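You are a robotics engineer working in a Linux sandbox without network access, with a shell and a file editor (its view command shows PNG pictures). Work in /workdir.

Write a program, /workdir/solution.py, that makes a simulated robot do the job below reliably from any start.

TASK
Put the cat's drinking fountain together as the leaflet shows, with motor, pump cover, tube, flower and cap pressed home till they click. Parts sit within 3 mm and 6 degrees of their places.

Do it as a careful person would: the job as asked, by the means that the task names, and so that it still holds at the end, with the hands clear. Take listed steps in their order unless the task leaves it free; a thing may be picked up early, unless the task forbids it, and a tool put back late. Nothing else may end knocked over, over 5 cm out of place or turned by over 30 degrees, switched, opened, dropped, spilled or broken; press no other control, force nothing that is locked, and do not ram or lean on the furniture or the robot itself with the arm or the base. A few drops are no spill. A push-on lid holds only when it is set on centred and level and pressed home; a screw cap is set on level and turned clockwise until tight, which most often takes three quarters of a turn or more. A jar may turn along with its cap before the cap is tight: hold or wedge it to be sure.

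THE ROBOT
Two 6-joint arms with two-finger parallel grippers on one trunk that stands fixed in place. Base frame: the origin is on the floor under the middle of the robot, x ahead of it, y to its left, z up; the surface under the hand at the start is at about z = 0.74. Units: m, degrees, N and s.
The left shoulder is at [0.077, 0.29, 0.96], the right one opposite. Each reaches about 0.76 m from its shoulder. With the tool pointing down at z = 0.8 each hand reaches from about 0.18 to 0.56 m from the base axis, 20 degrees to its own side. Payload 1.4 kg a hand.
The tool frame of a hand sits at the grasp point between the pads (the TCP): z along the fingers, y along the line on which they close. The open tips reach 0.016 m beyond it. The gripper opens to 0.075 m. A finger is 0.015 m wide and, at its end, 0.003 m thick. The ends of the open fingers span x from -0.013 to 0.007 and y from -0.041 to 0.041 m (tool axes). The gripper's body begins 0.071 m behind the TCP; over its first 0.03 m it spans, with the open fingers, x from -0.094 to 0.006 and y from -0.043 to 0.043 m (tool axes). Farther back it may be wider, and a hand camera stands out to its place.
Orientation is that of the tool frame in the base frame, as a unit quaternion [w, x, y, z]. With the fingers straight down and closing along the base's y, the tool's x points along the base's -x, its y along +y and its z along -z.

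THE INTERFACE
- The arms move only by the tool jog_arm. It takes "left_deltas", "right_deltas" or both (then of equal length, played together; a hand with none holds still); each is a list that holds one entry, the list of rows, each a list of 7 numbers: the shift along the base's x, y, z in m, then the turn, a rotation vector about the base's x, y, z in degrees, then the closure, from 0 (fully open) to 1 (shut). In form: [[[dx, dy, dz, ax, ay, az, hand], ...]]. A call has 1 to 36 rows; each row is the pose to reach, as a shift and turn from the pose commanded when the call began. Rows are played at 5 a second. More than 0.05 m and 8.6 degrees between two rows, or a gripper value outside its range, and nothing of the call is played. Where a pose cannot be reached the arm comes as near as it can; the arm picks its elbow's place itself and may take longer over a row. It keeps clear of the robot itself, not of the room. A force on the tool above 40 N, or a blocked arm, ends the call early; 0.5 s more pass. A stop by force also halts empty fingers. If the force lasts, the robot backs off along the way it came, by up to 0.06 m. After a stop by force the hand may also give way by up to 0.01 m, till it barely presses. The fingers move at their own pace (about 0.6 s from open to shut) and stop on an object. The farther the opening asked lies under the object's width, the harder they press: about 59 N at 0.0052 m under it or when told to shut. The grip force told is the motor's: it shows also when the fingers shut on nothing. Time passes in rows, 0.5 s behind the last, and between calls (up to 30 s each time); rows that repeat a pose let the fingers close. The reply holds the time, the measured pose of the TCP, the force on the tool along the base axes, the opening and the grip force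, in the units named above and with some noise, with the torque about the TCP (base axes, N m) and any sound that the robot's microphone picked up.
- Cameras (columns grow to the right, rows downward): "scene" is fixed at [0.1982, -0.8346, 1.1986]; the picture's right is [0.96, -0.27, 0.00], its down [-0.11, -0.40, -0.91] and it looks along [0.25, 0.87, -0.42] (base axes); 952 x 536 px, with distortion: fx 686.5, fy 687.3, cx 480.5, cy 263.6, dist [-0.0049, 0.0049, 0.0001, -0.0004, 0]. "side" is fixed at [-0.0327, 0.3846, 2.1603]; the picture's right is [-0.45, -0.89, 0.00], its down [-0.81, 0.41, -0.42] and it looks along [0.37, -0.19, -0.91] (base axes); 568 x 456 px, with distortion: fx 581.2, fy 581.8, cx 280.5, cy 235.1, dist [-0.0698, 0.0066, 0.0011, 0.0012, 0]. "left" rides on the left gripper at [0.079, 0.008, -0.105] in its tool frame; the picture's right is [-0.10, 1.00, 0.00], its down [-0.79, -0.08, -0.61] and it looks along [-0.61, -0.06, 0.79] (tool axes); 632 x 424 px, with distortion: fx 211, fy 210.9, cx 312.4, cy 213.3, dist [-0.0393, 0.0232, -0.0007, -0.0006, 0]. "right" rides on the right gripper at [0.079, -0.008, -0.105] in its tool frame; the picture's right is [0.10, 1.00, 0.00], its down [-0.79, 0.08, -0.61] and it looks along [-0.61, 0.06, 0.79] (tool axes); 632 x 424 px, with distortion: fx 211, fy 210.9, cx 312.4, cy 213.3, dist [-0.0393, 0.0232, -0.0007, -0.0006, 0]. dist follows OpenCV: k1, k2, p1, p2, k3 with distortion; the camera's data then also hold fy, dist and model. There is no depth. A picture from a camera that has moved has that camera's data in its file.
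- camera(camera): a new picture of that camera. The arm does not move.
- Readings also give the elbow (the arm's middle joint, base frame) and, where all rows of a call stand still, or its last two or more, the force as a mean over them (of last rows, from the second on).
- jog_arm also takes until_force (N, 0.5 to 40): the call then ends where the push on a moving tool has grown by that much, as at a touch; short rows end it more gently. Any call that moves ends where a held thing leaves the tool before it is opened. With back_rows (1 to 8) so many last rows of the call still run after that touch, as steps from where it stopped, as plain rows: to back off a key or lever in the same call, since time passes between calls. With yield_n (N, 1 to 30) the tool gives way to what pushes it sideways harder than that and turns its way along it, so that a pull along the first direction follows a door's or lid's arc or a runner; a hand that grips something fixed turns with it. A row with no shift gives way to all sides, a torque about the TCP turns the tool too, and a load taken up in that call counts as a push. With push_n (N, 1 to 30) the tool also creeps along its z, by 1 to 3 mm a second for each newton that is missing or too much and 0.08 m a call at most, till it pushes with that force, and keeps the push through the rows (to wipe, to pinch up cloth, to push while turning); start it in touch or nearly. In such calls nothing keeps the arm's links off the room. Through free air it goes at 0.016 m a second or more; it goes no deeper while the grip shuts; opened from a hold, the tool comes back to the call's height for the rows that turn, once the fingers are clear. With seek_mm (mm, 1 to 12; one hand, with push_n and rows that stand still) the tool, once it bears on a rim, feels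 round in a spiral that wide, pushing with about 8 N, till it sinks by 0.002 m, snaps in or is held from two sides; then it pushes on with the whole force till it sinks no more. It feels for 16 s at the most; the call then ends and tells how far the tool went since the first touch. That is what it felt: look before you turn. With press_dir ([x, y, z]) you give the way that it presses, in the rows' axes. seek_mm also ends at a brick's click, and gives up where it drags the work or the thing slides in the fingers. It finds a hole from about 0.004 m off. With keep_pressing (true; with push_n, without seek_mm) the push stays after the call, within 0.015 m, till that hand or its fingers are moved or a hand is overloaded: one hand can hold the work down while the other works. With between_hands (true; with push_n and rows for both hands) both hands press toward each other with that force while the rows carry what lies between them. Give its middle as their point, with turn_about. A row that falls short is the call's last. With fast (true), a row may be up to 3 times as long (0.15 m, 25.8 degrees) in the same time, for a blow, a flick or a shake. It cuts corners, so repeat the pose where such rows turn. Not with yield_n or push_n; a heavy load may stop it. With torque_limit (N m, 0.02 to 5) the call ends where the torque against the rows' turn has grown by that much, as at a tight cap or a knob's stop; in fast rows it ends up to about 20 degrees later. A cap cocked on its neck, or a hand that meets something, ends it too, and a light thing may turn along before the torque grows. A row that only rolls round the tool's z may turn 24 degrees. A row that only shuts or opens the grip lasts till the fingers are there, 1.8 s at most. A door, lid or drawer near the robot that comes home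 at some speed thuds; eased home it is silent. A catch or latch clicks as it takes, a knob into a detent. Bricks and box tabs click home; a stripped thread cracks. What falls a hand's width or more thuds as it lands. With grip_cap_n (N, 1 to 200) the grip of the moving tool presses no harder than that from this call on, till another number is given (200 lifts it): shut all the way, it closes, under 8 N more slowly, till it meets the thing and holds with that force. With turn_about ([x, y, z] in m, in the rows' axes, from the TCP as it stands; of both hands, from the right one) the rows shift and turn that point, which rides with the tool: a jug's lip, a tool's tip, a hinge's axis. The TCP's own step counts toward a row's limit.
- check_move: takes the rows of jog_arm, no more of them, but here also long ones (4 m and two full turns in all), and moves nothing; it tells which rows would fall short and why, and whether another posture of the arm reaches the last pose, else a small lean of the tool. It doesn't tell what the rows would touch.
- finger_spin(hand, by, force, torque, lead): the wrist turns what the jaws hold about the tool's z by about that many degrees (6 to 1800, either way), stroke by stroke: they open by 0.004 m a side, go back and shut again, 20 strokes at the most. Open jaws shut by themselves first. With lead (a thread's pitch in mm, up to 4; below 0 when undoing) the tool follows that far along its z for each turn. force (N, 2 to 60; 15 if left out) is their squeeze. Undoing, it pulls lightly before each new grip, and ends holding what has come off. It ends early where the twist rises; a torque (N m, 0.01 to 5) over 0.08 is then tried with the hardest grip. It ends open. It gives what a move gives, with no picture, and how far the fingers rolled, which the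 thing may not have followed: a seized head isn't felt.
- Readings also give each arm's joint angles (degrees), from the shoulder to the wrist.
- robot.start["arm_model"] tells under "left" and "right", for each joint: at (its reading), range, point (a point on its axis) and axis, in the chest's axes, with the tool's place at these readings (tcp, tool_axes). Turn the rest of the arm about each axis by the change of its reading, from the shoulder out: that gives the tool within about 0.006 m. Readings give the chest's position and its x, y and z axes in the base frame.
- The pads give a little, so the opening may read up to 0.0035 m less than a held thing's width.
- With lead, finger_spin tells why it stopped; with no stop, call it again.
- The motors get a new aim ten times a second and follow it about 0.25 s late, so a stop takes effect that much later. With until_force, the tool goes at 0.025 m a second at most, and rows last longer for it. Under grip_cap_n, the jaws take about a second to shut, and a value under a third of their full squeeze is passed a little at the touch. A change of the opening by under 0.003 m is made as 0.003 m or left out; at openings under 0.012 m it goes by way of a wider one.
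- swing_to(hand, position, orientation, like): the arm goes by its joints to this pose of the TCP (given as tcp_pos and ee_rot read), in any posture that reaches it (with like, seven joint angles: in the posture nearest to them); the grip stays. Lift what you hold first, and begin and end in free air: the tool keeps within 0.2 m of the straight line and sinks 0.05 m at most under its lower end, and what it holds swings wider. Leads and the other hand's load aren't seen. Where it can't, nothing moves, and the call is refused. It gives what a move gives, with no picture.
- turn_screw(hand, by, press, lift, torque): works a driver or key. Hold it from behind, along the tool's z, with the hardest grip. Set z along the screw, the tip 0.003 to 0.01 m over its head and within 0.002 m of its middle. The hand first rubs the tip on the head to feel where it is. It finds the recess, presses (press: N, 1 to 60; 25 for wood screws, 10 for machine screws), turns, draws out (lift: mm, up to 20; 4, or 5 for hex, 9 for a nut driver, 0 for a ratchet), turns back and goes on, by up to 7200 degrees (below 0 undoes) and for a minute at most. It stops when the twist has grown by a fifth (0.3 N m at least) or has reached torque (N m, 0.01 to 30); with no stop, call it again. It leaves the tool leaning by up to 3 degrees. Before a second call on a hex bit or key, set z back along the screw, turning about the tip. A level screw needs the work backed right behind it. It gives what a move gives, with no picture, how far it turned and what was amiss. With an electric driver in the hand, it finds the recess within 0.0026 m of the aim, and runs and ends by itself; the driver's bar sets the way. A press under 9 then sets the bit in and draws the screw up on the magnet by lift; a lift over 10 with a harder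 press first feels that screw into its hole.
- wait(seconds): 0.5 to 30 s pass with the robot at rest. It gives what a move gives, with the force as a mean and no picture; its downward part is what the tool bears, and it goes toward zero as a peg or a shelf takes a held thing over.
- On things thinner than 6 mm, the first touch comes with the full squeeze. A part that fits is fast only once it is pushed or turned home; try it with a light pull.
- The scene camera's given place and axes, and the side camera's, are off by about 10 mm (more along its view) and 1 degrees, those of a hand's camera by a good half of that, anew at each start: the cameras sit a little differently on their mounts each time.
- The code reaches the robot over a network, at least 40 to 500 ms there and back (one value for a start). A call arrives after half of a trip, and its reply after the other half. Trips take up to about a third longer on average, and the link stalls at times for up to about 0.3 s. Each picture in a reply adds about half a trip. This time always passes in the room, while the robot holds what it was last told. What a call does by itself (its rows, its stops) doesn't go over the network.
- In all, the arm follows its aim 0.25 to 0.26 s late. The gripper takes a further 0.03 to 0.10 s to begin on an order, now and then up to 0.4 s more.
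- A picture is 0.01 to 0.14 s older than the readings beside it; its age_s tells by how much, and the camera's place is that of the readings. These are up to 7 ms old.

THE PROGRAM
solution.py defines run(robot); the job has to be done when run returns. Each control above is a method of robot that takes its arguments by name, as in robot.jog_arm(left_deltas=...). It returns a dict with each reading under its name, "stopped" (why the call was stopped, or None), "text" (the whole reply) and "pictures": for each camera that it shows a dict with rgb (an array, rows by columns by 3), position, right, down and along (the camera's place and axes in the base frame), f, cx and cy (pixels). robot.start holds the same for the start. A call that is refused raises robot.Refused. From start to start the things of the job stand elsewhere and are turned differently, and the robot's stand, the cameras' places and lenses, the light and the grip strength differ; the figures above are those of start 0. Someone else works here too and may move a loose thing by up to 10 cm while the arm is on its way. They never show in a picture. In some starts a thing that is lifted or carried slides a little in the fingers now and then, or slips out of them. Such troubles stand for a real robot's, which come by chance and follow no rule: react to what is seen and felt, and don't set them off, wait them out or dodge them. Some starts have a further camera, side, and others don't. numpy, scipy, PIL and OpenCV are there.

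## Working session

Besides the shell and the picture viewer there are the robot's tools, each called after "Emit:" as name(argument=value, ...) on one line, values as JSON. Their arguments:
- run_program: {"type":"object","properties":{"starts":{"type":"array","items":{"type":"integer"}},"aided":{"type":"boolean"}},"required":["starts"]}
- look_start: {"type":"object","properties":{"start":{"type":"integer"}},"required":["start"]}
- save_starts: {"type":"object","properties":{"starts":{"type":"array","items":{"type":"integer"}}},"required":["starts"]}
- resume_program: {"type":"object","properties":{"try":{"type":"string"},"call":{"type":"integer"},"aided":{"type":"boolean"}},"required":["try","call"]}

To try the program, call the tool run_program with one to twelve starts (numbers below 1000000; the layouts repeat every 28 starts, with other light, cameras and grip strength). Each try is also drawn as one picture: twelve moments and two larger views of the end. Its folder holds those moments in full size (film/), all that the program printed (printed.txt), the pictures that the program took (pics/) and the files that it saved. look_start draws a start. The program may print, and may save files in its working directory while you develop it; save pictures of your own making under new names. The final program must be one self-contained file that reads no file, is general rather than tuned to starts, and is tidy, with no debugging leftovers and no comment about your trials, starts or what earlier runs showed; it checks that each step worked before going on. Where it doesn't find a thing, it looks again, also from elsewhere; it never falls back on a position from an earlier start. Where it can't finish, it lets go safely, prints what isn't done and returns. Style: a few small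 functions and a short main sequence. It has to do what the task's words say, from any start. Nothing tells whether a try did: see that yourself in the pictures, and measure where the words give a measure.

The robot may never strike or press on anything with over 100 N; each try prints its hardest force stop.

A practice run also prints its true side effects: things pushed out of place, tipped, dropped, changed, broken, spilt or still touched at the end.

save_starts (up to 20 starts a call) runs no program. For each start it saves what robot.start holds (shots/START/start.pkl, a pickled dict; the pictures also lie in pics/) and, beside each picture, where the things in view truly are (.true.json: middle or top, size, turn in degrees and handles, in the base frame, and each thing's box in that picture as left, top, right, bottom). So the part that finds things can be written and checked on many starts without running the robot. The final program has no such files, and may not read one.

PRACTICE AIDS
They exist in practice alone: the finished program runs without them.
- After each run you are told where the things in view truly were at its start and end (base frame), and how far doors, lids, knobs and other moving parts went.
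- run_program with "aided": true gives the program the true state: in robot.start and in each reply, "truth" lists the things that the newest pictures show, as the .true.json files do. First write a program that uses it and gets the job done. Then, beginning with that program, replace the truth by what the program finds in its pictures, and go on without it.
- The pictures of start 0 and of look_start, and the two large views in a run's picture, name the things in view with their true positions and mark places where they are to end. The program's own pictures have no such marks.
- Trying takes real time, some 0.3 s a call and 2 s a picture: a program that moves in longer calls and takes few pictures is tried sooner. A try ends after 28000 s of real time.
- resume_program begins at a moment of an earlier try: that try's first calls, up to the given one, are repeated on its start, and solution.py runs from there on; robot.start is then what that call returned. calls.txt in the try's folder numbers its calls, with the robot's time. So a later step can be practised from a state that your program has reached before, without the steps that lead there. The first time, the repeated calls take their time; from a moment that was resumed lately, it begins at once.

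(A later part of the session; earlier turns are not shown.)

```bash
cd /workdir; wc -l src/*; cat src/a_geometry* src/b_parts*
```

```text
  101 src/a_geometry.py
  229 src/b_parts.py
  197 src/c_view.py
  108 src/d_find.py
  186 src/e_arm.py
   58 src/f_survey.py
  102 src/g_clear.py
  156 src/h_world.py
  201 src/i_plan.py
  338 src/j_act.py
  110 src/k_main.py
 1786 total
"""Put the cat's drinking fountain together, step by step as its leaflet shows.

The hand cameras find each part by colour and outline. The arms' readings are some millimetres
off, so every grasp and every insertion is aimed from pictures that show the part together with
the fingers or with its seat. Lengths are in millimetres and poses are 4 x 4 matrices.
"""
import re
from collections import namedtuple
from contextlib import suppress
from dataclasses import dataclass
from functools import cache
from itertools import product

import cv2
import numpy as np
from numpy.linalg import inv, norm
from scipy import ndimage
from scipy.optimize import least_squares
from scipy.spatial.distance import cdist
from scipy.spatial.transform import Rotation

TABLE = 740.0


class Trouble(Exception):
    """A step did not work."""


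class Blocked(Trouble):
    """A hand has met something on its way."""


class Moved(Trouble):
    """A thing is elsewhere than was planned for."""


# ---------------------------------------------------------------- poses

def shift(x=0.0, y=0.0, z=0.0):
    pose = np.eye(4)
    pose[:3, 3] = x, y, z
    return pose


def turn(axis, degrees):
    """The turn about an axis ('x', 'y' or 'z'), or one for each of many angles."""
    angle = np.radians(degrees)
    i, j = {'x': (1, 2), 'y': (2, 0), 'z': (0, 1)}[axis]
    pose = np.tile(np.eye(4), np.shape(angle) + (1, 1))
    pose[..., i, i] = pose[..., j, j] = np.cos(angle)
    pose[..., j, i], pose[..., i, j] = np.sin(angle), -np.sin(angle)
    return pose


def twist(step):
    """The pose that is shifted by step[:3] and turned by step[3:] (a rotation vector, degrees)."""
    pose = shift(*step[:3])
    pose[:3, :3] = Rotation.from_rotvec(step[3:], degrees=True).as_matrix()
    return pose


def step_between(start, end):
    """The shift and the turn (a rotation vector, degrees) that lead from one pose to another."""
    rotation = Rotation.from_matrix(end[:3, :3] @ start[:3, :3].T)
    return np.r_[end[:3, 3] - start[:3, 3], rotation.as_rotvec(degrees=True)]


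def shifted(poses, by):
    poses = np.array(poses)
    poses[..., :3, 3] += by
    return poses


def raised(poses, by):
    return shifted(poses, [0, 0, by])


def stepped(pose, step):
    """The pose after a shift and a turn about its own origin, both in the base frame."""
    result = shifted(pose, step[:3])
    result[:3, :3] = twist(step)[:3, :3] @ pose[:3, :3]
    return result


def apply(pose, points):
    return points @ np.swapaxes(pose[..., :3, :3], -1, -2) + (pose[:3, 3] if pose.ndim == 2 else pose[..., None, :3, 3])


def unit(vectors):
    return vectors / (norm(vectors, axis=-1, keepdims=True) + 1e-12)


def angle_of(y, x):
    return np.degrees(np.arctan2(y, x))


def pointing(heading, lean):
    """The tool's orientation: fingers down, leaning forward along a heading, closing level."""
    return turn('z', heading) @ turn('y', 180.0 - np.asarray(lean))


# ---------------------------------------------------------------- the parts

# How a picture changes from inside an edge to outside it (brightness and two hues), on a rim's near and far side.
EITHER, DARKER, LIGHTER, WARMER = (0, 0, 0), (-1, 0, 0), (1, 0, 0), (-.2, 1, 1)
FOOT, TOP, RIDGE, HOLLOW = (EITHER, EITHER), (DARKER, EITHER), (DARKER, DARKER), (LIGHTER, LIGHTER)
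# A solid is a ring or a square frame; a rim is an edge that shows in pictures, or a ring of so many dots.
Solid = namedtuple('Solid', 'colour inner outer low high x y square', defaults=(0, 0, False))
Rim = namedtuple('Rim', 'radius height sides x y shape dots', defaults=(0, 0, 'round', 0))


@dataclass(frozen=True, eq=False)
class Kind:
    name: str
    solids: list
    rims: list
    width: float = 0        # across the place where it is gripped
    grip: float = 0         # how far over its foot the fingertips stay
    mouth: float = 0        # height of its foot over the table when it meets its seat
    home: float = 0         # the same when it is home
    proud: float = 4.5      # how far over that it may seem to be once it has gone in
    drop: float = 0         # how far over that it is let go, where the fingers have no room
    seats: tuple = ((0, 0),)
    faces: tuple = ()       # if it takes a firm push: the heights at which fingertips can press, with their opening
    clicks: bool = False
    turns: tuple = (0,)     # turns about the upright that colour alone does not tell apart

    @property
    def radius(self):
        return max(solid.outer for solid in self.solids)

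    @property
    def height(self):
        return max(solid.high for solid in self.solids)

    @property
    def square(self):
        return self.solids[0].square


CORNERS = ((38, 38), (-38, 38), (-38, -38), (38, -38))
BASIN = Kind(
    'basin',
    [Solid('teal', 75.8, 79.5, 0, 69.5, square=True), Solid('teal', 0, 79.5, 0, 8, square=True),
     Solid('teal', 20.6, 24.5, 7, 14.3), Solid('teal', 14.9, 17.9, 7, 16.3, 50), Solid('teal', 0, 2.9, 7, 48, -50)],
    [Rim(79.5, 1.9, FOOT, shape='square'), Rim(77.42, 68.51, (LIGHTER, WARMER), shape='bead'),
     Rim(21.42, 12.76, HOLLOW), Rim(24.4, 14.62, RIDGE), Rim(24.43, 7.99, HOLLOW), Rim(19.96, 8.51, RIDGE),
     Rim(14.7, 16.7, HOLLOW, 50), Rim(17.91, 16.66, RIDGE, 50), Rim(17.21, 7.44, HOLLOW, 50), Rim(14.55, 8.11, RIDGE, 50),
     Rim(2.38, 49.41, RIDGE, -50)],
    width=4, grip=50, turns=(0, 90, 180, 270))
MOTOR = Kind(
    'motor', [Solid('black', 6.9, 19.78, 0, 24), Solid('black', 6.9, 16.5, 23, 30)],
    [Rim(19.53, .38, HOLLOW), Rim(19.83, 23.53, (EITHER, LIGHTER)), Rim(16.4, 28.96, (DARKER, LIGHTER)), Rim(6.83, 29.16, HOLLOW)],
    width=40, grip=12, mouth=14.5, home=8, faces=((29.5, 20),), clicks=True)
ROTOR = Kind(
    'rotor', [Solid('pale', 0, 11.34, 16.5, 29), Solid('black', 0, 6.04, 0, 17)],
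    [Rim(6.02, .23, HOLLOW), Rim(11.48, 18.04, RIDGE), Rim(11.5, 28.74, RIDGE, shape='blades')],
    width=23, grip=20, mouth=38, home=20.5, turns=(0, 15, 30))
COVER = Kind(
    'pump cover', [Solid('grey', 0, 19.87, 0, 22), Solid('grey', 3.2, 5.85, 21, 34)],
    [Rim(19.88, -.06, FOOT), Rim(19.8, 21.37, TOP), Rim(5.88, 22.05, HOLLOW), Rim(5.85, 32.96, TOP), Rim(3.15, 34.11, HOLLOW)],
    width=40, grip=8, mouth=49.5, home=32, faces=((22, 22),), clicks=True)
SLEEVE = Kind(
    'sleeve', [Solid('blue', 20.6, 27.92, 0, 32)],
    [Rim(28.01, .31, FOOT), Rim(27.82, 31.69, TOP), Rim(20.59, 31.92, HOLLOW)],
    width=56, grip=17, mouth=54, home=14.8)
TUBE = Kind(
    'tube', [Solid('pale', 6.3, 9.01, 2, 76), Solid('white', 6.3, 14, 0, 3)],
    [Rim(13.93, .7, RIDGE), Rim(14.07, 2.87, RIDGE), Rim(8.88, 75.14, TOP), Rim(6.06, 76.16, HOLLOW), Rim(7.2, 0, FOOT)],
    width=18, grip=50, mouth=66, home=54, faces=((3, 22.5), (76, 10)), clicks=True)
CARTRIDGE = Kind(
    'cartridge', [Solid('beige', 0, 13.95, 0, 42)],
    [Rim(13.94, 1.09, FOOT), Rim(13.67, 41.09, TOP)],
    width=28, grip=32, mouth=16.3, home=8, proud=5.5, seats=((50, 0),), faces=((42, 10),))
FLOAT = Kind(
    'float', [Solid('red', 3.6, 12.77, 0, 18)],
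    [Rim(12.77, .02, FOOT), Rim(12.78, 17.52, TOP), Rim(3.5, 17.83, HOLLOW)],
    width=26, grip=8, mouth=48, home=8, drop=25, seats=((-50, 0),))
HOLDER = Kind(
    'filter holder',
    [Solid('pale', 70.5, 75.4, 0, 18, square=True), Solid('white', 75, 80, 10.5, 13, square=True),
     Solid('white', 0, 75, 0, 3, square=True), Solid('white', 10, 14, 2, 26.6)]
    + [Solid('white', 21.6, 24.5, 2, 7, x, y) for x, y in CORNERS],
    [Rim(80.21, 13.2, FOOT, shape='square'), Rim(75.54, 18.34, RIDGE, shape='square'), Rim(70.6, 18.35, HOLLOW, shape='square'),
     Rim(9.9, 26.56, HOLLOW), Rim(13.93, 26.19, TOP), Rim(13.67, 2.47, HOLLOW)]
    + [rim._replace(x=x, y=y) for x, y in CORNERS
       for rim in (Rim(21.61, 7.43, HOLLOW), Rim(24.64, 7.37, RIDGE), Rim(14.99, 2.64, HOLLOW, dots=8))],
    width=28, grip=10, mouth=130, home=59)
FILTER = Kind(
    'filter', [Solid('white', 0, 17.8, 0, 16.7), Solid('green', 17.8, 20.6, 0, 16.6)],
    [Rim(20.55, .73, FOOT), Rim(20.52, 16.56, TOP), Rim(17.8, 16.46, RIDGE)],
    width=42, grip=7, mouth=66.5, home=62, seats=CORNERS)
DISH = Kind(
    'dish',
    [Solid('grey', 78, 80, 0, 21, square=True), Solid('grey', 0, 80, 0, 17.7, square=True),
     Solid('grey', 10, 13.97, 17, 35)],
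    [Rim(79.86, 20.43, FOOT, shape='square'), Rim(79.84, .01, FOOT, shape='square'), Rim(10.02, 35.22, HOLLOW), Rim(13.94, 34.58, TOP),
     Rim(50.14, 17.35, HOLLOW, dots=16), Rim(62.17, 17.33, HOLLOW, dots=24)],
    width=28, grip=21, mouth=121, home=72.7, proud=1.7)
FLOWER = Kind(
    'flower', [Solid('white', 0, 26.5, 15, 18.6), Solid('white', 0, 13.24, 0, 16), Solid('white', 0, 5.35, 18, 26.7)],
    [Rim(27.98, 18.29, FOOT, shape='petals'), Rim(5.51, 26.4, TOP), Rim(5.42, 18.85, HOLLOW)],
    width=11, grip=20, mouth=130, home=117.6, faces=((18.6, 17),), clicks=True, turns=(0, 15, 30))
CAP = Kind(
    'cap', [Solid('yellow', 0, 10.75, 0, 15.5)],
    [Rim(10.71, .19, FOOT), Rim(10.68, 15.37, TOP)],
    width=22, grip=4.5, mouth=144, home=136, faces=((15.5, 4),), clicks=True)
STEPS = [MOTOR, ROTOR, COVER, SLEEVE, TUBE, CARTRIDGE, FLOAT, HOLDER] + [FILTER] * 4 + [DISH, FLOWER, CAP]


@dataclass(eq=False)
class Thing:
    kind: Kind
    pose: np.ndarray        # of the middle of its foot, z along its axis
    failed: tuple = ()      # the arms and the tool's orientations with which it could not be taken
    misses: int = 0         # how many pictures in a row should have shown it and did not

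    @property
    def middle(self):
        return apply(self.pose, np.array([0, 0, self.kind.height / 2]))

    @property
    def lying(self):
        return abs(self.pose[2, 2]) < .6

    def edges(self, eye):
        """Its edges, in its own frame, for an eye there: points, directions along and outward, sides."""
        pieces = ([rim_points(rim, eye) for rim in self.kind.rims]
                  + [flank_points(solid, eye) for solid in self.kind.solids])
        points, along, outward, sides = map(np.concatenate, zip(*pieces))
        return points, along, outward, sides * (self.pose[2, 2] > .6)


def spread(solid, flat):
    """How far points (x, y) lie from a solid's axis, in its own sense: round or square."""
    x, y = flat[..., 0] - solid.x, flat[..., 1] - solid.y
    return np.maximum(abs(x), abs(y)) if solid.square else np.hypot(x, y)


def outside(solid, points):
    """How far points (in the thing's frame) lie outside a solid, taken without its hole."""
    return np.maximum(spread(solid, points) - solid.outer, abs(points[..., 2] - (solid.low + solid.high) / 2)
                      - (solid.high - solid.low) / 2)


def resting(kind, lying=False):
    """The pose of a part that rests on the table with its middle over the origin."""
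    if not lying:
        return shift(z=TABLE)
    corners = np.array([(side * solid.outer, 0, z - kind.height / 2) for solid in kind.solids
                        for z in (solid.low, solid.high) for side in (-1, 1)])
    tips = turn('y', np.arange(65, 116))
    depths = apply(tips, corners)[..., 2].min(1)
    return shift(z=TABLE - depths.max()) @ tips[depths.argmax()] @ shift(z=-kind.height / 2)


def hits(solid, points, eye, slack):
    """Which lines of sight from the points to the eye pass through the solid, shrunk by slack."""
    way = eye - points
    way = np.where(abs(way) < 1e-6, 1e-6, way)
    reach = solid.outer - slack
    a = ([solid.x - reach, solid.y - reach, solid.low + slack] - points) / way
    b = ([solid.x + reach, solid.y + reach, solid.high - slack] - points) / way
    first, last = np.maximum(np.minimum(a, b).max(1), 0), np.minimum(np.maximum(a, b).min(1), 1)
    nearest = (([solid.x, solid.y] - points[:, :2]) * way[:, :2]).sum(1) / (way[:, :2] ** 2).sum(1)
    at_first, at_last, at_nearest = (spread(solid, points + way * t[:, None])
                                     for t in (first, last, np.clip(nearest, first, last)))
    inside_hole = np.maximum(at_first, at_last) < solid.inner + slack if solid.inner else False
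    return (last > first) & (solid.square | (at_nearest < reach)) & ~np.asarray(inside_hole)


def rim_points(rim, eye):
    """Points along a rim with their outward directions."""
    radius, spacing = rim.radius, 2.5
    if rim.shape in ('square', 'bead'):
        along = np.arange(10 - radius, radius - 9, spacing)
        outward, sides = np.tile([1.0, 0, 0], (len(along), 1)), 4
        points = np.c_[np.full(len(along), radius), along, 0 * along]
    elif rim.shape == 'petals':
        arc = np.radians(np.arange(-40, 41, 16))
        outward, sides = np.c_[np.cos(arc), np.sin(arc), 0 * arc], 8
        points = 10 * outward + [radius - 10, 0, 0]
    elif rim.shape == 'blades':
        along, face = np.tile([5.5, 7, 8.5, 10], 2), np.repeat([1.0, -1], 4)
        outward, sides = np.c_[0 * face, face, 0 * face], 8
        points = np.c_[along, .7 * face, 0 * face]
    elif rim.dots:
        arc = np.radians(np.arange(0, 360 * (norm(eye) < 260), 60))
        outward, sides = np.c_[np.cos(arc), np.sin(arc), 0 * arc], rim.dots
        points = (2 if rim.dots > 8 else 1.4) * outward + [radius, 0, 0]
    else:
        outward, sides = np.array([[1.0, 0, 0]]), max(12, int(2 * np.pi * radius / spacing))
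        points = radius * outward
    turns = turn('z', np.arange(sides) * 360 / sides)
    points = apply(turns, points).reshape(-1, 3) + [rim.x, rim.y, rim.height]
    outward = apply(turns, outward).reshape(-1, 3)
    along = np.cross([0, 0, 1], outward)
    if rim.shape == 'bead':
        upward = unit(np.cross(along, eye - points))
        points = points + 1.8 * upward * np.sign(upward[:, 2:])
    near = (outward * (eye - points)).sum(1, keepdims=True) > 0
    return points, along, outward, np.where(near, *rim.sides)


def flank_points(solid, eye):
    """Points along the two lines where a round solid's wall turns away from the eye."""
    toward = eye[:2] - [solid.x, solid.y]
    heights = np.arange(solid.low + 2.5, solid.high - 1, 1.8)
    if solid.square or norm(toward) < 1.2 * solid.outer or len(heights) < 4:
        heights = heights[:0]
    spread_by = np.arccos(min(1, solid.outer / (norm(toward) + 1e-9)))
    arc = np.repeat(np.arctan2(toward[1], toward[0]) + np.array([spread_by, -spread_by]), len(heights))
    outward = np.c_[np.cos(arc), np.sin(arc), 0 * arc]
    points = solid.outer * outward + np.c_[solid.x + 0 * arc, solid.y + 0 * arc, np.tile(heights, 2)]
    return points, 0 * points + [0, 0, 1], outward, 0 * points


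def hidden(points, eye, things, owner=None):
    """Which points the things hide from the eye."""
    behind = np.zeros(len(points), bool)
    rays = unit(points - eye)
    for thing in things:
        near = norm(np.cross(rays, thing.middle - eye), axis=1) < 1.5 * thing.kind.radius + thing.kind.height / 2
        if near.any():
            frame = inv(thing.pose)
            for solid in thing.kind.solids:
                behind[near] |= hits(solid, apply(frame, points[near]), apply(frame, eye), .6 if thing is owner else -.5)
    return behind
```

```bash
cd /workdir; cat src/c_view* src/e_arm*
```

```text
# ---------------------------------------------------------------- pictures

# The two edges of a finger that its camera sees against the room (tool axes, y from the pad).
FINGER_OUTER = np.array([(5.6, 2.4, 15.8), (5.7, 5.4, -.3), (5.8, 7.4, -11.6), (5.9, 12.9, -25.1),
                         (5.9, 18.7, -38.8), (5.9, 22.3, -47.7)])
FINGER_INNER = np.array([(6, .3, 16), (-5, 0, 15.7), (-13.2, .1, 7.1), (-18.5, .1, .8), (-31.3, 1, -13),
                         (-41.1, 1.6, -24)])
FINGER_ROOT = np.array([(7, 0, -68), (7, 23, -53), (7, 23, -68), (-94, 0, -68), (-94, 8, -68)])
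PALM = np.array([(x, y, z) for x in (8, -90) for y in (-50, 50) for z in (-64, -110)])
TONES = np.float32([(1 / 3, .82, .47), (1 / 3, 0, -.94), (1 / 3, -.82, .47)])     # to brightness and two hues


def both_fingers(points, opening):
    points = points + [0, opening / 2, 0]
    return [points, points * [1, -1, 1]]


@dataclass(eq=False)
class Fingers:
    pose: np.ndarray
    opening: float

    def edges(self, eye):
        pieces = []
        for line, outward in ((FINGER_OUTER, 1), (FINGER_INNER, -1)):
            for points, sign in zip(both_fingers(line, self.opening), (outward, -outward)):
                along = np.diff(points, axis=0)
                pieces += [(points[:-1] + share * along, unit(along), 0 * along + [0, sign, 0], 0 * along + LIGHTER)
                           for share in (.1, .3, .5, .7, .9)]
        return map(np.concatenate, zip(*pieces))


def sample(image, pixels, how=cv2.INTER_LINEAR):
    """An image's values at pixels (an array of rows of them)."""
    pixels = np.clip(pixels, -9, 9999).astype(np.float32)
    if not pixels.size:
        return np.zeros(pixels.shape[:2] + image.shape[2:], image.dtype)
    return cv2.remap(image, pixels, None, how, borderMode=cv2.BORDER_REPLICATE)


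def contrast(before, after, side):
    """How strong the edges between two samples are; nothing where they change the wrong way."""
    change = after - before
    return np.sqrt(np.einsum('...i,...i', change, change)) * (np.einsum('...i,...i', change, np.float32(side)) >= 0)


def outline_mask(shape, pixel_sets):
    mask = np.zeros(shape[:2], np.uint8)
    for pixels in pixel_sets:
        cv2.fillConvexPoly(mask, cv2.convexHull(np.round(np.clip(pixels, -9999, 9999)).astype(np.int32)), 1)
    return mask


class View:
    """A hand camera's picture, with the best guess of where the tool truly was."""

    def __init__(self, picture, tool, mount, opening=None):
        self.tool, self.mount = tool, mount
        self.focal = np.array([picture['f'], picture.get('fy', picture['f'])])
        self.centre = np.array([picture['cx'], picture['cy']])
        self.lens = np.array(picture.get('dist', [0] * 5), float)
        self.rgb = np.asarray(picture['rgb'], np.float32)
        self.smooth = cv2.GaussianBlur(self.rgb @ TONES / self.rgb.mean(), (0, 0), .6)
        covers = [] if opening is None else both_fingers(np.r_[FINGER_OUTER, FINGER_INNER, FINGER_ROOT], opening) + [PALM]
        mask = outline_mask(self.rgb.shape, [self.project(apply(tool, points)) for points in covers])
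        mask[[0, -1]] = mask[:, [0, -1]] = 1
        self.clear = 1 - cv2.dilate(mask, np.ones((5, 5), np.uint8))

    @property
    def eye(self):
        return apply(self.tool, self.mount[:3, 3])

    def project(self, points):
        points = apply(inv(self.tool @ self.mount), points)
        depth = np.maximum(points[..., 2], .3 * np.hypot(points[..., 0], points[..., 1]) + 1e-6)
        x, y = points[..., 0] / depth, points[..., 1] / depth
        k1, k2, p1, p2, k3 = self.lens
        r = x * x + y * y
        stretch = 1 + r * (k1 + r * (k2 + r * k3))
        bent = [x * stretch + 2 * p1 * x * y + p2 * (r + 2 * x * x), y * stretch + 2 * p2 * x * y + p1 * (r + 2 * y * y)]
        return np.stack(bent, -1) * self.focal + self.centre

    def shows(self, points):
        return sample(self.clear, self.project(points)[None], cv2.INTER_NEAREST)[0] > 0

    def find_edges(self, pixels, normals, side, reach):
        """How far along their normals the picture's edges lie from the pixels, and how sure each is."""
        steps = np.arange(-reach - 1, reach + 1.1, .5)
        lines = pixels[:, None] + normals[:, None] * steps[:, None]
        beside = (normals[:, ::-1] * [1, -1])[:, None]
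        profile = sum(sample(self.smooth, lines + k * beside, cv2.INTER_CUBIC) for k in (-1, 0, 1)) / 3
        strength = contrast(profile[:, :-2], profile[:, 2:], side[:, None])
        low, middle, high, steps = strength[:, :-2], strength[:, 1:-1], strength[:, 2:], steps[2:-2]
        score = (middle >= np.maximum(low, high)) * np.minimum(middle, .15) * np.exp(-(steps / reach) ** 2)
        best = np.arange(len(pixels)), score.argmax(1)
        low, middle, high = low[best], middle[best], high[best]
        offset = steps[best[1]] + np.clip(.25 * (low - high) / np.minimum(low - 2 * middle + high, -1e-9), -.25, .25)
        return offset, np.clip((middle - .012) / .05, 0, 1) * (score[best] > 0)


# ---------------------------------------------------------------- fitting outlines to a picture

# Things that move as one: the frame of their freedom, and how far they may be off in it (mm, degrees).
Body = namedtuple('Body', 'things frame doubt')
Edges = namedtuple('Edges', 'points normals side weight')
Match = namedtuple('Match', 'count share')


def visible_edges(view, thing, scene):
    points, along, outward, side = thing.edges(apply(inv(thing.pose), view.eye))
    keep = view.shows(apply(thing.pose, points))
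    keep[keep] = ~hidden(apply(thing.pose, points[keep]), view.eye, scene, thing)
    at, ahead, outside = view.project(apply(thing.pose, np.array([points, points + .1 * along, points + .1 * outward])))
    normals = unit(ahead - at)[:, ::-1] * [1, -1]
    normals *= np.where(((outside - at) * normals).sum(1) < 0, -1, 1)[:, None]
    return Edges(points[keep], normals[keep], side[keep], np.minimum(6 * norm(ahead - at, axis=1), 1.5)[keep])


def gather(edges, things):
    """The edges of several things as one set, in the base frame."""
    placed = [edges[thing]._replace(points=apply(thing.pose, edges[thing].points)) for thing in things]
    return Edges(*map(np.concatenate, zip(*placed)))


def best_shift(view, edges, frame, doubt):
    """The shift in a frame, within two and a half times the doubt, that lays the edges best on the picture's."""
    points, normals, side, _ = (values[::len(edges.points) // 160 + 1] for values in edges)
    if len(points) < 8 or max(doubt) < 1.5:
        return np.zeros(3)
    spacing = max(1.2 if min(doubt) < 1.5 else 2.0, max(doubt) / 16)
    counts = [int(2.5 * value / spacing) * (value >= 1.5) for value in doubt]
    shifts = spacing * np.stack(np.meshgrid(*[np.arange(-n, n + 1) for n in counts]), -1).reshape(-1, 3)
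    pixels = view.project(points + (shifts @ frame[:3, :3].T)[:, None])
    across, along = (np.minimum(contrast(sample(view.smooth, pixels - 1.5 * way), sample(view.smooth, pixels + 1.5 * way), sign), .3)
                     for way, sign in ((normals, side), (normals[:, ::-1] * [1, -1], EITHER)))
    score = (across - .7 * along).mean(1) - .001 * ((shifts / np.maximum(doubt, 1.5)) ** 2).sum(1)
    return shifts[score.argmax()]


def fit(view, bodies, scene, tool_doubt=(0,) * 6, search=True):
    """Moves the bodies and the view's tool till the outlines lie on the picture's edges.

    Tells for each thing how many of its edge points should show, and which share of them does.
    """
    things = list(dict.fromkeys(thing for body in bodies for thing in body.things))
    bodies = [Body(things, view.tool, tool_doubt)] + bodies
    doubt = np.maximum([body.doubt for body in bodies], 1e-3)
    moved = np.zeros(doubt.shape)

    def move(index, step):
        moved[index] += step
        frame = bodies[index].frame
        motion = frame @ twist(step) @ inv(frame)
        if index == 0:
            view.tool = inv(motion) @ view.tool
        else:
            for thing in bodies[index].things:
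                thing.pose = motion @ thing.pose

    edges = {thing: visible_edges(view, thing, scene) for thing in things}
    if search:
        for index, body in enumerate(bodies):
            move(index, np.r_[best_shift(view, gather(edges, body.things), body.frame, doubt[index, :3]), 0, 0, 0])
        edges = {thing: visible_edges(view, thing, scene) for thing in things}
    owner = np.repeat(np.arange(len(things)), [len(edges[thing].side) for thing in things])
    if len(owner) == 0:
        return dict.fromkeys(things, Match(0, 0))
    members = [np.isin(owner, [things.index(thing) for thing in body.things])[:, None] for body in bodies]
    for reach in (4, 3, 2, 1.5, 1.5):
        points, normals, side, worth = gather(edges, things)
        pixels = view.project(points)
        offset, sure = view.find_edges(pixels, normals, side, reach)
        slope = ((view.project(points + .01 * np.eye(3)[:, None]) - pixels) * normals).sum(-1).T / .01
        effect = np.hstack([member * np.c_[slope @ body.frame[:3, :3],
                                           np.radians(np.cross(points - body.frame[:3, 3], slope) @ body.frame[:3, :3])]
                            for member, body in zip(members, bodies)])
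        steps, firmness = np.zeros(doubt.size), doubt.ravel() ** -2
        for _ in range(3):
            weight = worth * sure / (1 + ((offset - effect @ steps) * 3 / reach) ** 2)
            steps = np.linalg.solve(effect.T * weight @ effect + np.diag(firmness),
                                    effect.T @ (weight * offset) - firmness * moved.ravel())
        for index, step in enumerate(steps.reshape(-1, 6)):
            move(index, step)
    met = sure * (abs(offset) < .8)
    return {thing: Match((owner == k).sum(), met[owner == k].sum() / max(1, (owner == k).sum()))
            for k, thing in enumerate(things)}


def true_mount(picture, tool, opening):
    """Where a camera sits on its gripper, from where it shows the fingers."""
    camera = shift(*1000 * np.array(picture['position']))
    camera[:3, :3] = Rotation.from_matrix(np.transpose([picture[key] for key in ('right', 'down', 'along')])).as_matrix()
    view, fingers = View(picture, tool, inv(tool) @ camera), Fingers(tool, opening)
    match = fit(view, [Body([fingers], camera, (7, 7, 14, .5, .5, .5))], [])[fingers]
    return inv(fingers.pose) @ camera, match.share



# ---------------------------------------------------------------- the arms

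UPPER_ARM, FOREARM, ELBOW_BEND, WRIST, HAND = 264.0, 252.2, 13.77, 74.0, (44.0, 0.0, 166.3)
JOINT_RANGES = np.array([(-145, 170), (-85, 115), (ELBOW_BEND + 8, 172), (-85, 85), (5, 175), (-115, 115)])
WIDEST = 75.0
PAD, TIP = 11.0, 16.0       # how far beyond the TCP the fingers take a part, and where they end
# How far an arm's readings may be off: each joint's (degrees), then the place of its base (mm).
ARM_DOUBT = np.array([.5, .6, 1.5, 2, 1.5, 2.5, 12, 4, 5])


def pose_in(reply, hand):
    pose = shift(*1000 * np.array(reply[hand + '_tcp_pos']))
    pose[:3, :3] = Rotation.from_quat(np.roll(reply[hand + '_ee_rot'], -1)).as_matrix()
    return pose


class Arm:
    """One arm. Its poses are true ones: what the pictures show of its readings' error is allowed for."""

    def __init__(self, robot, hand):
        self.robot, self.hand, self.side = robot, hand, 1 if hand == 'left' else -1
        self.base = np.array([60.0, 300 * self.side, 960])
        self.reply, self.opening, self.post = robot.start, WIDEST, None
        self.error, self.error_spread = np.zeros(9), np.diag(ARM_DOUBT ** 2)
        self.mount, self.mount_share = None, -1
        self.lag = np.zeros(3)              # how far the tool has fallen behind its commands since it last moved freely
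        self.clicks = 0                     # how many parts were heard to click home, less those that popped out again
        self.held = self.grip = None        # the thing in its fingers, and that thing's pose in the tool's frame

    def joints(self, poses):
        wrist = apply(poses, -np.array([HAND]))[..., 0, :] - self.base
        swing = angle_of(wrist[..., 1], wrist[..., 0])
        rest = turn('z', -swing) @ poses
        pitch = angle_of(rest[..., 0, 2], rest[..., 2, 2]) % 360
        rest = turn('y', -pitch) @ rest
        out = norm(wrist[..., :2], axis=-1) - 20 - WRIST * np.sin(np.radians(pitch))
        up = wrist[..., 2] - WRIST * np.cos(np.radians(pitch))
        bend = np.arccos(np.clip((out ** 2 + up ** 2 - UPPER_ARM ** 2 - FOREARM ** 2) / (2 * UPPER_ARM * FOREARM), -1, 1))
        shoulder = angle_of(out, up) - angle_of(FOREARM * np.sin(bend), UPPER_ARM + FOREARM * np.cos(bend))
        elbow = np.degrees(bend) + ELBOW_BEND
        return np.stack([-self.side * swing, shoulder, elbow, pitch - shoulder - elbow,
                         90 - self.side * angle_of(-rest[..., 1, 2], rest[..., 2, 2]),
                         -self.side * angle_of(-rest[..., 0, 1], rest[..., 0, 0])], -1)

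    def tool_at(self, joints):
        swing, shoulder, elbow, pitch, sway, roll = np.moveaxis(joints, -1, 0)
        return (shift(*self.base) @ turn('z', -self.side * swing) @ shift(x=20) @ turn('y', shoulder) @ shift(z=UPPER_ARM)
                @ turn('y', elbow - ELBOW_BEND) @ shift(z=FOREARM) @ turn('y', pitch + ELBOW_BEND) @ shift(z=WRIST)
                @ turn('x', self.side * (90 - sway)) @ turn('z', -self.side * roll) @ shift(*HAND))

    def truly(self, reading, error=None):
        return self.pose_for(self.joints(reading), error)

    def pose_for(self, joints, error=None):
        """The tool's true pose at these joint readings."""
        error = self.error if error is None else error
        return shifted(self.tool_at(joints + error[:6]), error[6:])

    def joints_for(self, poses):
        """The joint readings at which the tool truly has these poses."""
        return self.joints(shifted(poses, -self.error[6:])) - self.error[:6]

    def leeway(self, poses):
        """How many degrees the joints stay from their limits, and the elbow from being straight."""
        joints = self.joints_for(poses)
        joints[..., 2] += min(0, self.error[2])
        return np.minimum(joints - JOINT_RANGES[:, 0], JOINT_RANGES[:, 1] - joints).min(-1)

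    def distance(self, points):
        return norm((points - self.base - self.error[6:])[..., :2], axis=-1)

    def heading(self, point):
        return angle_of(point[1] - self.base[1], point[0] - self.base[0])

    def within_reach(self, poses):
        """The poses, drawn in where they are too far out, and with no joint past its end."""
        inward = unit((self.base - poses[..., :3, 3]) * [1, 1, 0])
        options = self.joints_for(np.array([shifted(poses, by * inward) for by in range(0, 120, 3)]))
        bent = options[..., 2:3] + min(0, self.error[2]) > JOINT_RANGES[2, 0]
        return self.pose_for(np.clip(np.take_along_axis(options, bent.argmax(0)[None], 0)[0], *JOINT_RANGES.T))

    def error_effect(self, reading):
        """How each of the nine errors shifts and turns the tool."""
        tool = self.truly(reading)
        return np.transpose([step_between(tool, self.truly(reading, self.error + .01 * way)) / .01 for way in np.eye(9)])

    def doubt(self, reading):
        """How far the tool may be from where it is taken to be, along and about its own axes."""
        effect = np.kron(np.eye(2), reading[:3, :3].T) @ self.error_effect(reading)
        return np.sqrt(np.diag(effect @ self.error_spread @ effect.T)) + np.repeat([1.3, .2], 3)

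    def learn(self, reading, seen):
        """Takes in that a picture showed the tool at one pose while it read another."""
        effect = self.error_effect(reading)
        self.error_spread += np.diag([.03] * 3 + [.08] * 3 + [.7] * 3) ** 2
        noise = np.diag([1, 1, 1, .3, .3, .3]) ** 2
        gain = self.error_spread @ effect.T @ inv(effect @ self.error_spread @ effect.T + noise)
        self.error = self.error + gain @ step_between(self.truly(reading), seen)
        self.error[6:] += step_between(self.truly(reading), seen)[:3]
        self.error_spread -= gain @ effect @ self.error_spread

    @property
    def reading(self):
        return pose_in(self.reply, self.hand)

    @property
    def tool(self):
        return self.truly(self.reading)

    @property
    def width(self):
        return 1000 * self.reply[self.hand + '_width']

    @property
    def push(self):
        """With how many newtons the tool presses down."""
        return self.reply.get(self.hand + '_mean force', self.reply[self.hand + '_ft_force'])[2]

    @property
    def drift(self):
        """How far the joints' give takes the hand outward for each newton with which it presses down."""
        outward = unit((self.tool[:3, 3] - self.base) * [1, 1, 0])
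        lever = self.tool[:3, :3] @ np.add(HAND, (0, 0, WRIST + TIP)) @ outward
        return (.25 + lever / 120) * outward

    @property
    def holds(self):
        return self.held is not None and self.width > 3

    def listen(self, reply):
        heard = ' '.join(re.findall('heard:.*', reply['text']))
        self.clicks += len(re.findall('snap|click', heard)) - heard.count('pop')
        return reply

    def view(self):
        picture = self.listen(self.robot.camera(camera=self.hand))['pictures'][self.hand]
        if self.mount_share < .9 and self.opening == WIDEST:
            self.mount, self.mount_share = max((self.mount, self.mount_share), true_mount(picture, self.reading, self.width),
                                               key=lambda entry: entry[1])
        view = View(picture, self.tool, self.mount, self.width)
        view.arm, view.reading = self, self.reading
        return view

    def move(self, poses, pace=30.0, rest=2, **options):
        """Moves through the poses with at most pace mm a row, and rests there."""
        rows = [self.reading]
        for pose in poses:
            start, step = rows[-1], step_between(rows[-1], self.tool_at(self.joints_for(pose)))
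            count = int(max(norm(step[:3]) / pace, norm(step[3:]) / 7)) + 1
            rows += [stepped(start, step * k / count) for k in range(1, count + 1)]
        rows += rows[-1:] * rest
        for first in range(0, len(rows) - 1, 36):
            deltas = [[*(step_between(rows[first], row) / [1000, 1000, 1000, 1, 1, 1]).tolist(), 1 - self.opening / WIDEST]
                      for row in rows[first + 1:first + 37]]
            self.reply = self.listen(self.robot.jog_arm(**{self.hand + '_deltas': [deltas]}, **options))
            if self.reply['stopped'] or 'meet the other arm' in self.reply['text']:
                self.lag = np.zeros(3)
                raise Trouble(f'the {self.hand} arm was stopped')
        self.lag = self.lag + (rows[-1] - self.reading)[:3, 3]

    def nudge(self, step, pace=10.0):
        self.move([stepped(self.tool, np.r_[step, 0, 0, 0][:6])], pace)

    def rise(self, by):
        self.move([self.within_reach(raised(self.tool, by))], 8)

    def off(self, pose):
        """How far the tool is from a pose; height and turns count less."""
        return norm(step_between(self.tool, pose) * [1, 1, .4, .4, .4, .4])

    def steer(self, pose, within=1.5):
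        """Goes to a pose in free air, and makes up for how far the soft joints fall short."""
        for _ in range(5):
            if self.off(pose) < within:
                return
            self.nudge(step_between(self.tool, pose) * [1, 1, 1, .8, .8, .8])
            if self.push > 14 or norm(self.lag[:2]) > 11:
                raise Blocked(f'the {self.hand} hand met something')
        if self.off(pose) > within + 3:
            raise Trouble(f'the {self.hand} hand does not get there')

    def set_fingers(self, opening, **options):
        self.opening = float(np.clip(opening, 0, WIDEST))
        self.move([], rest=6, **options)
```

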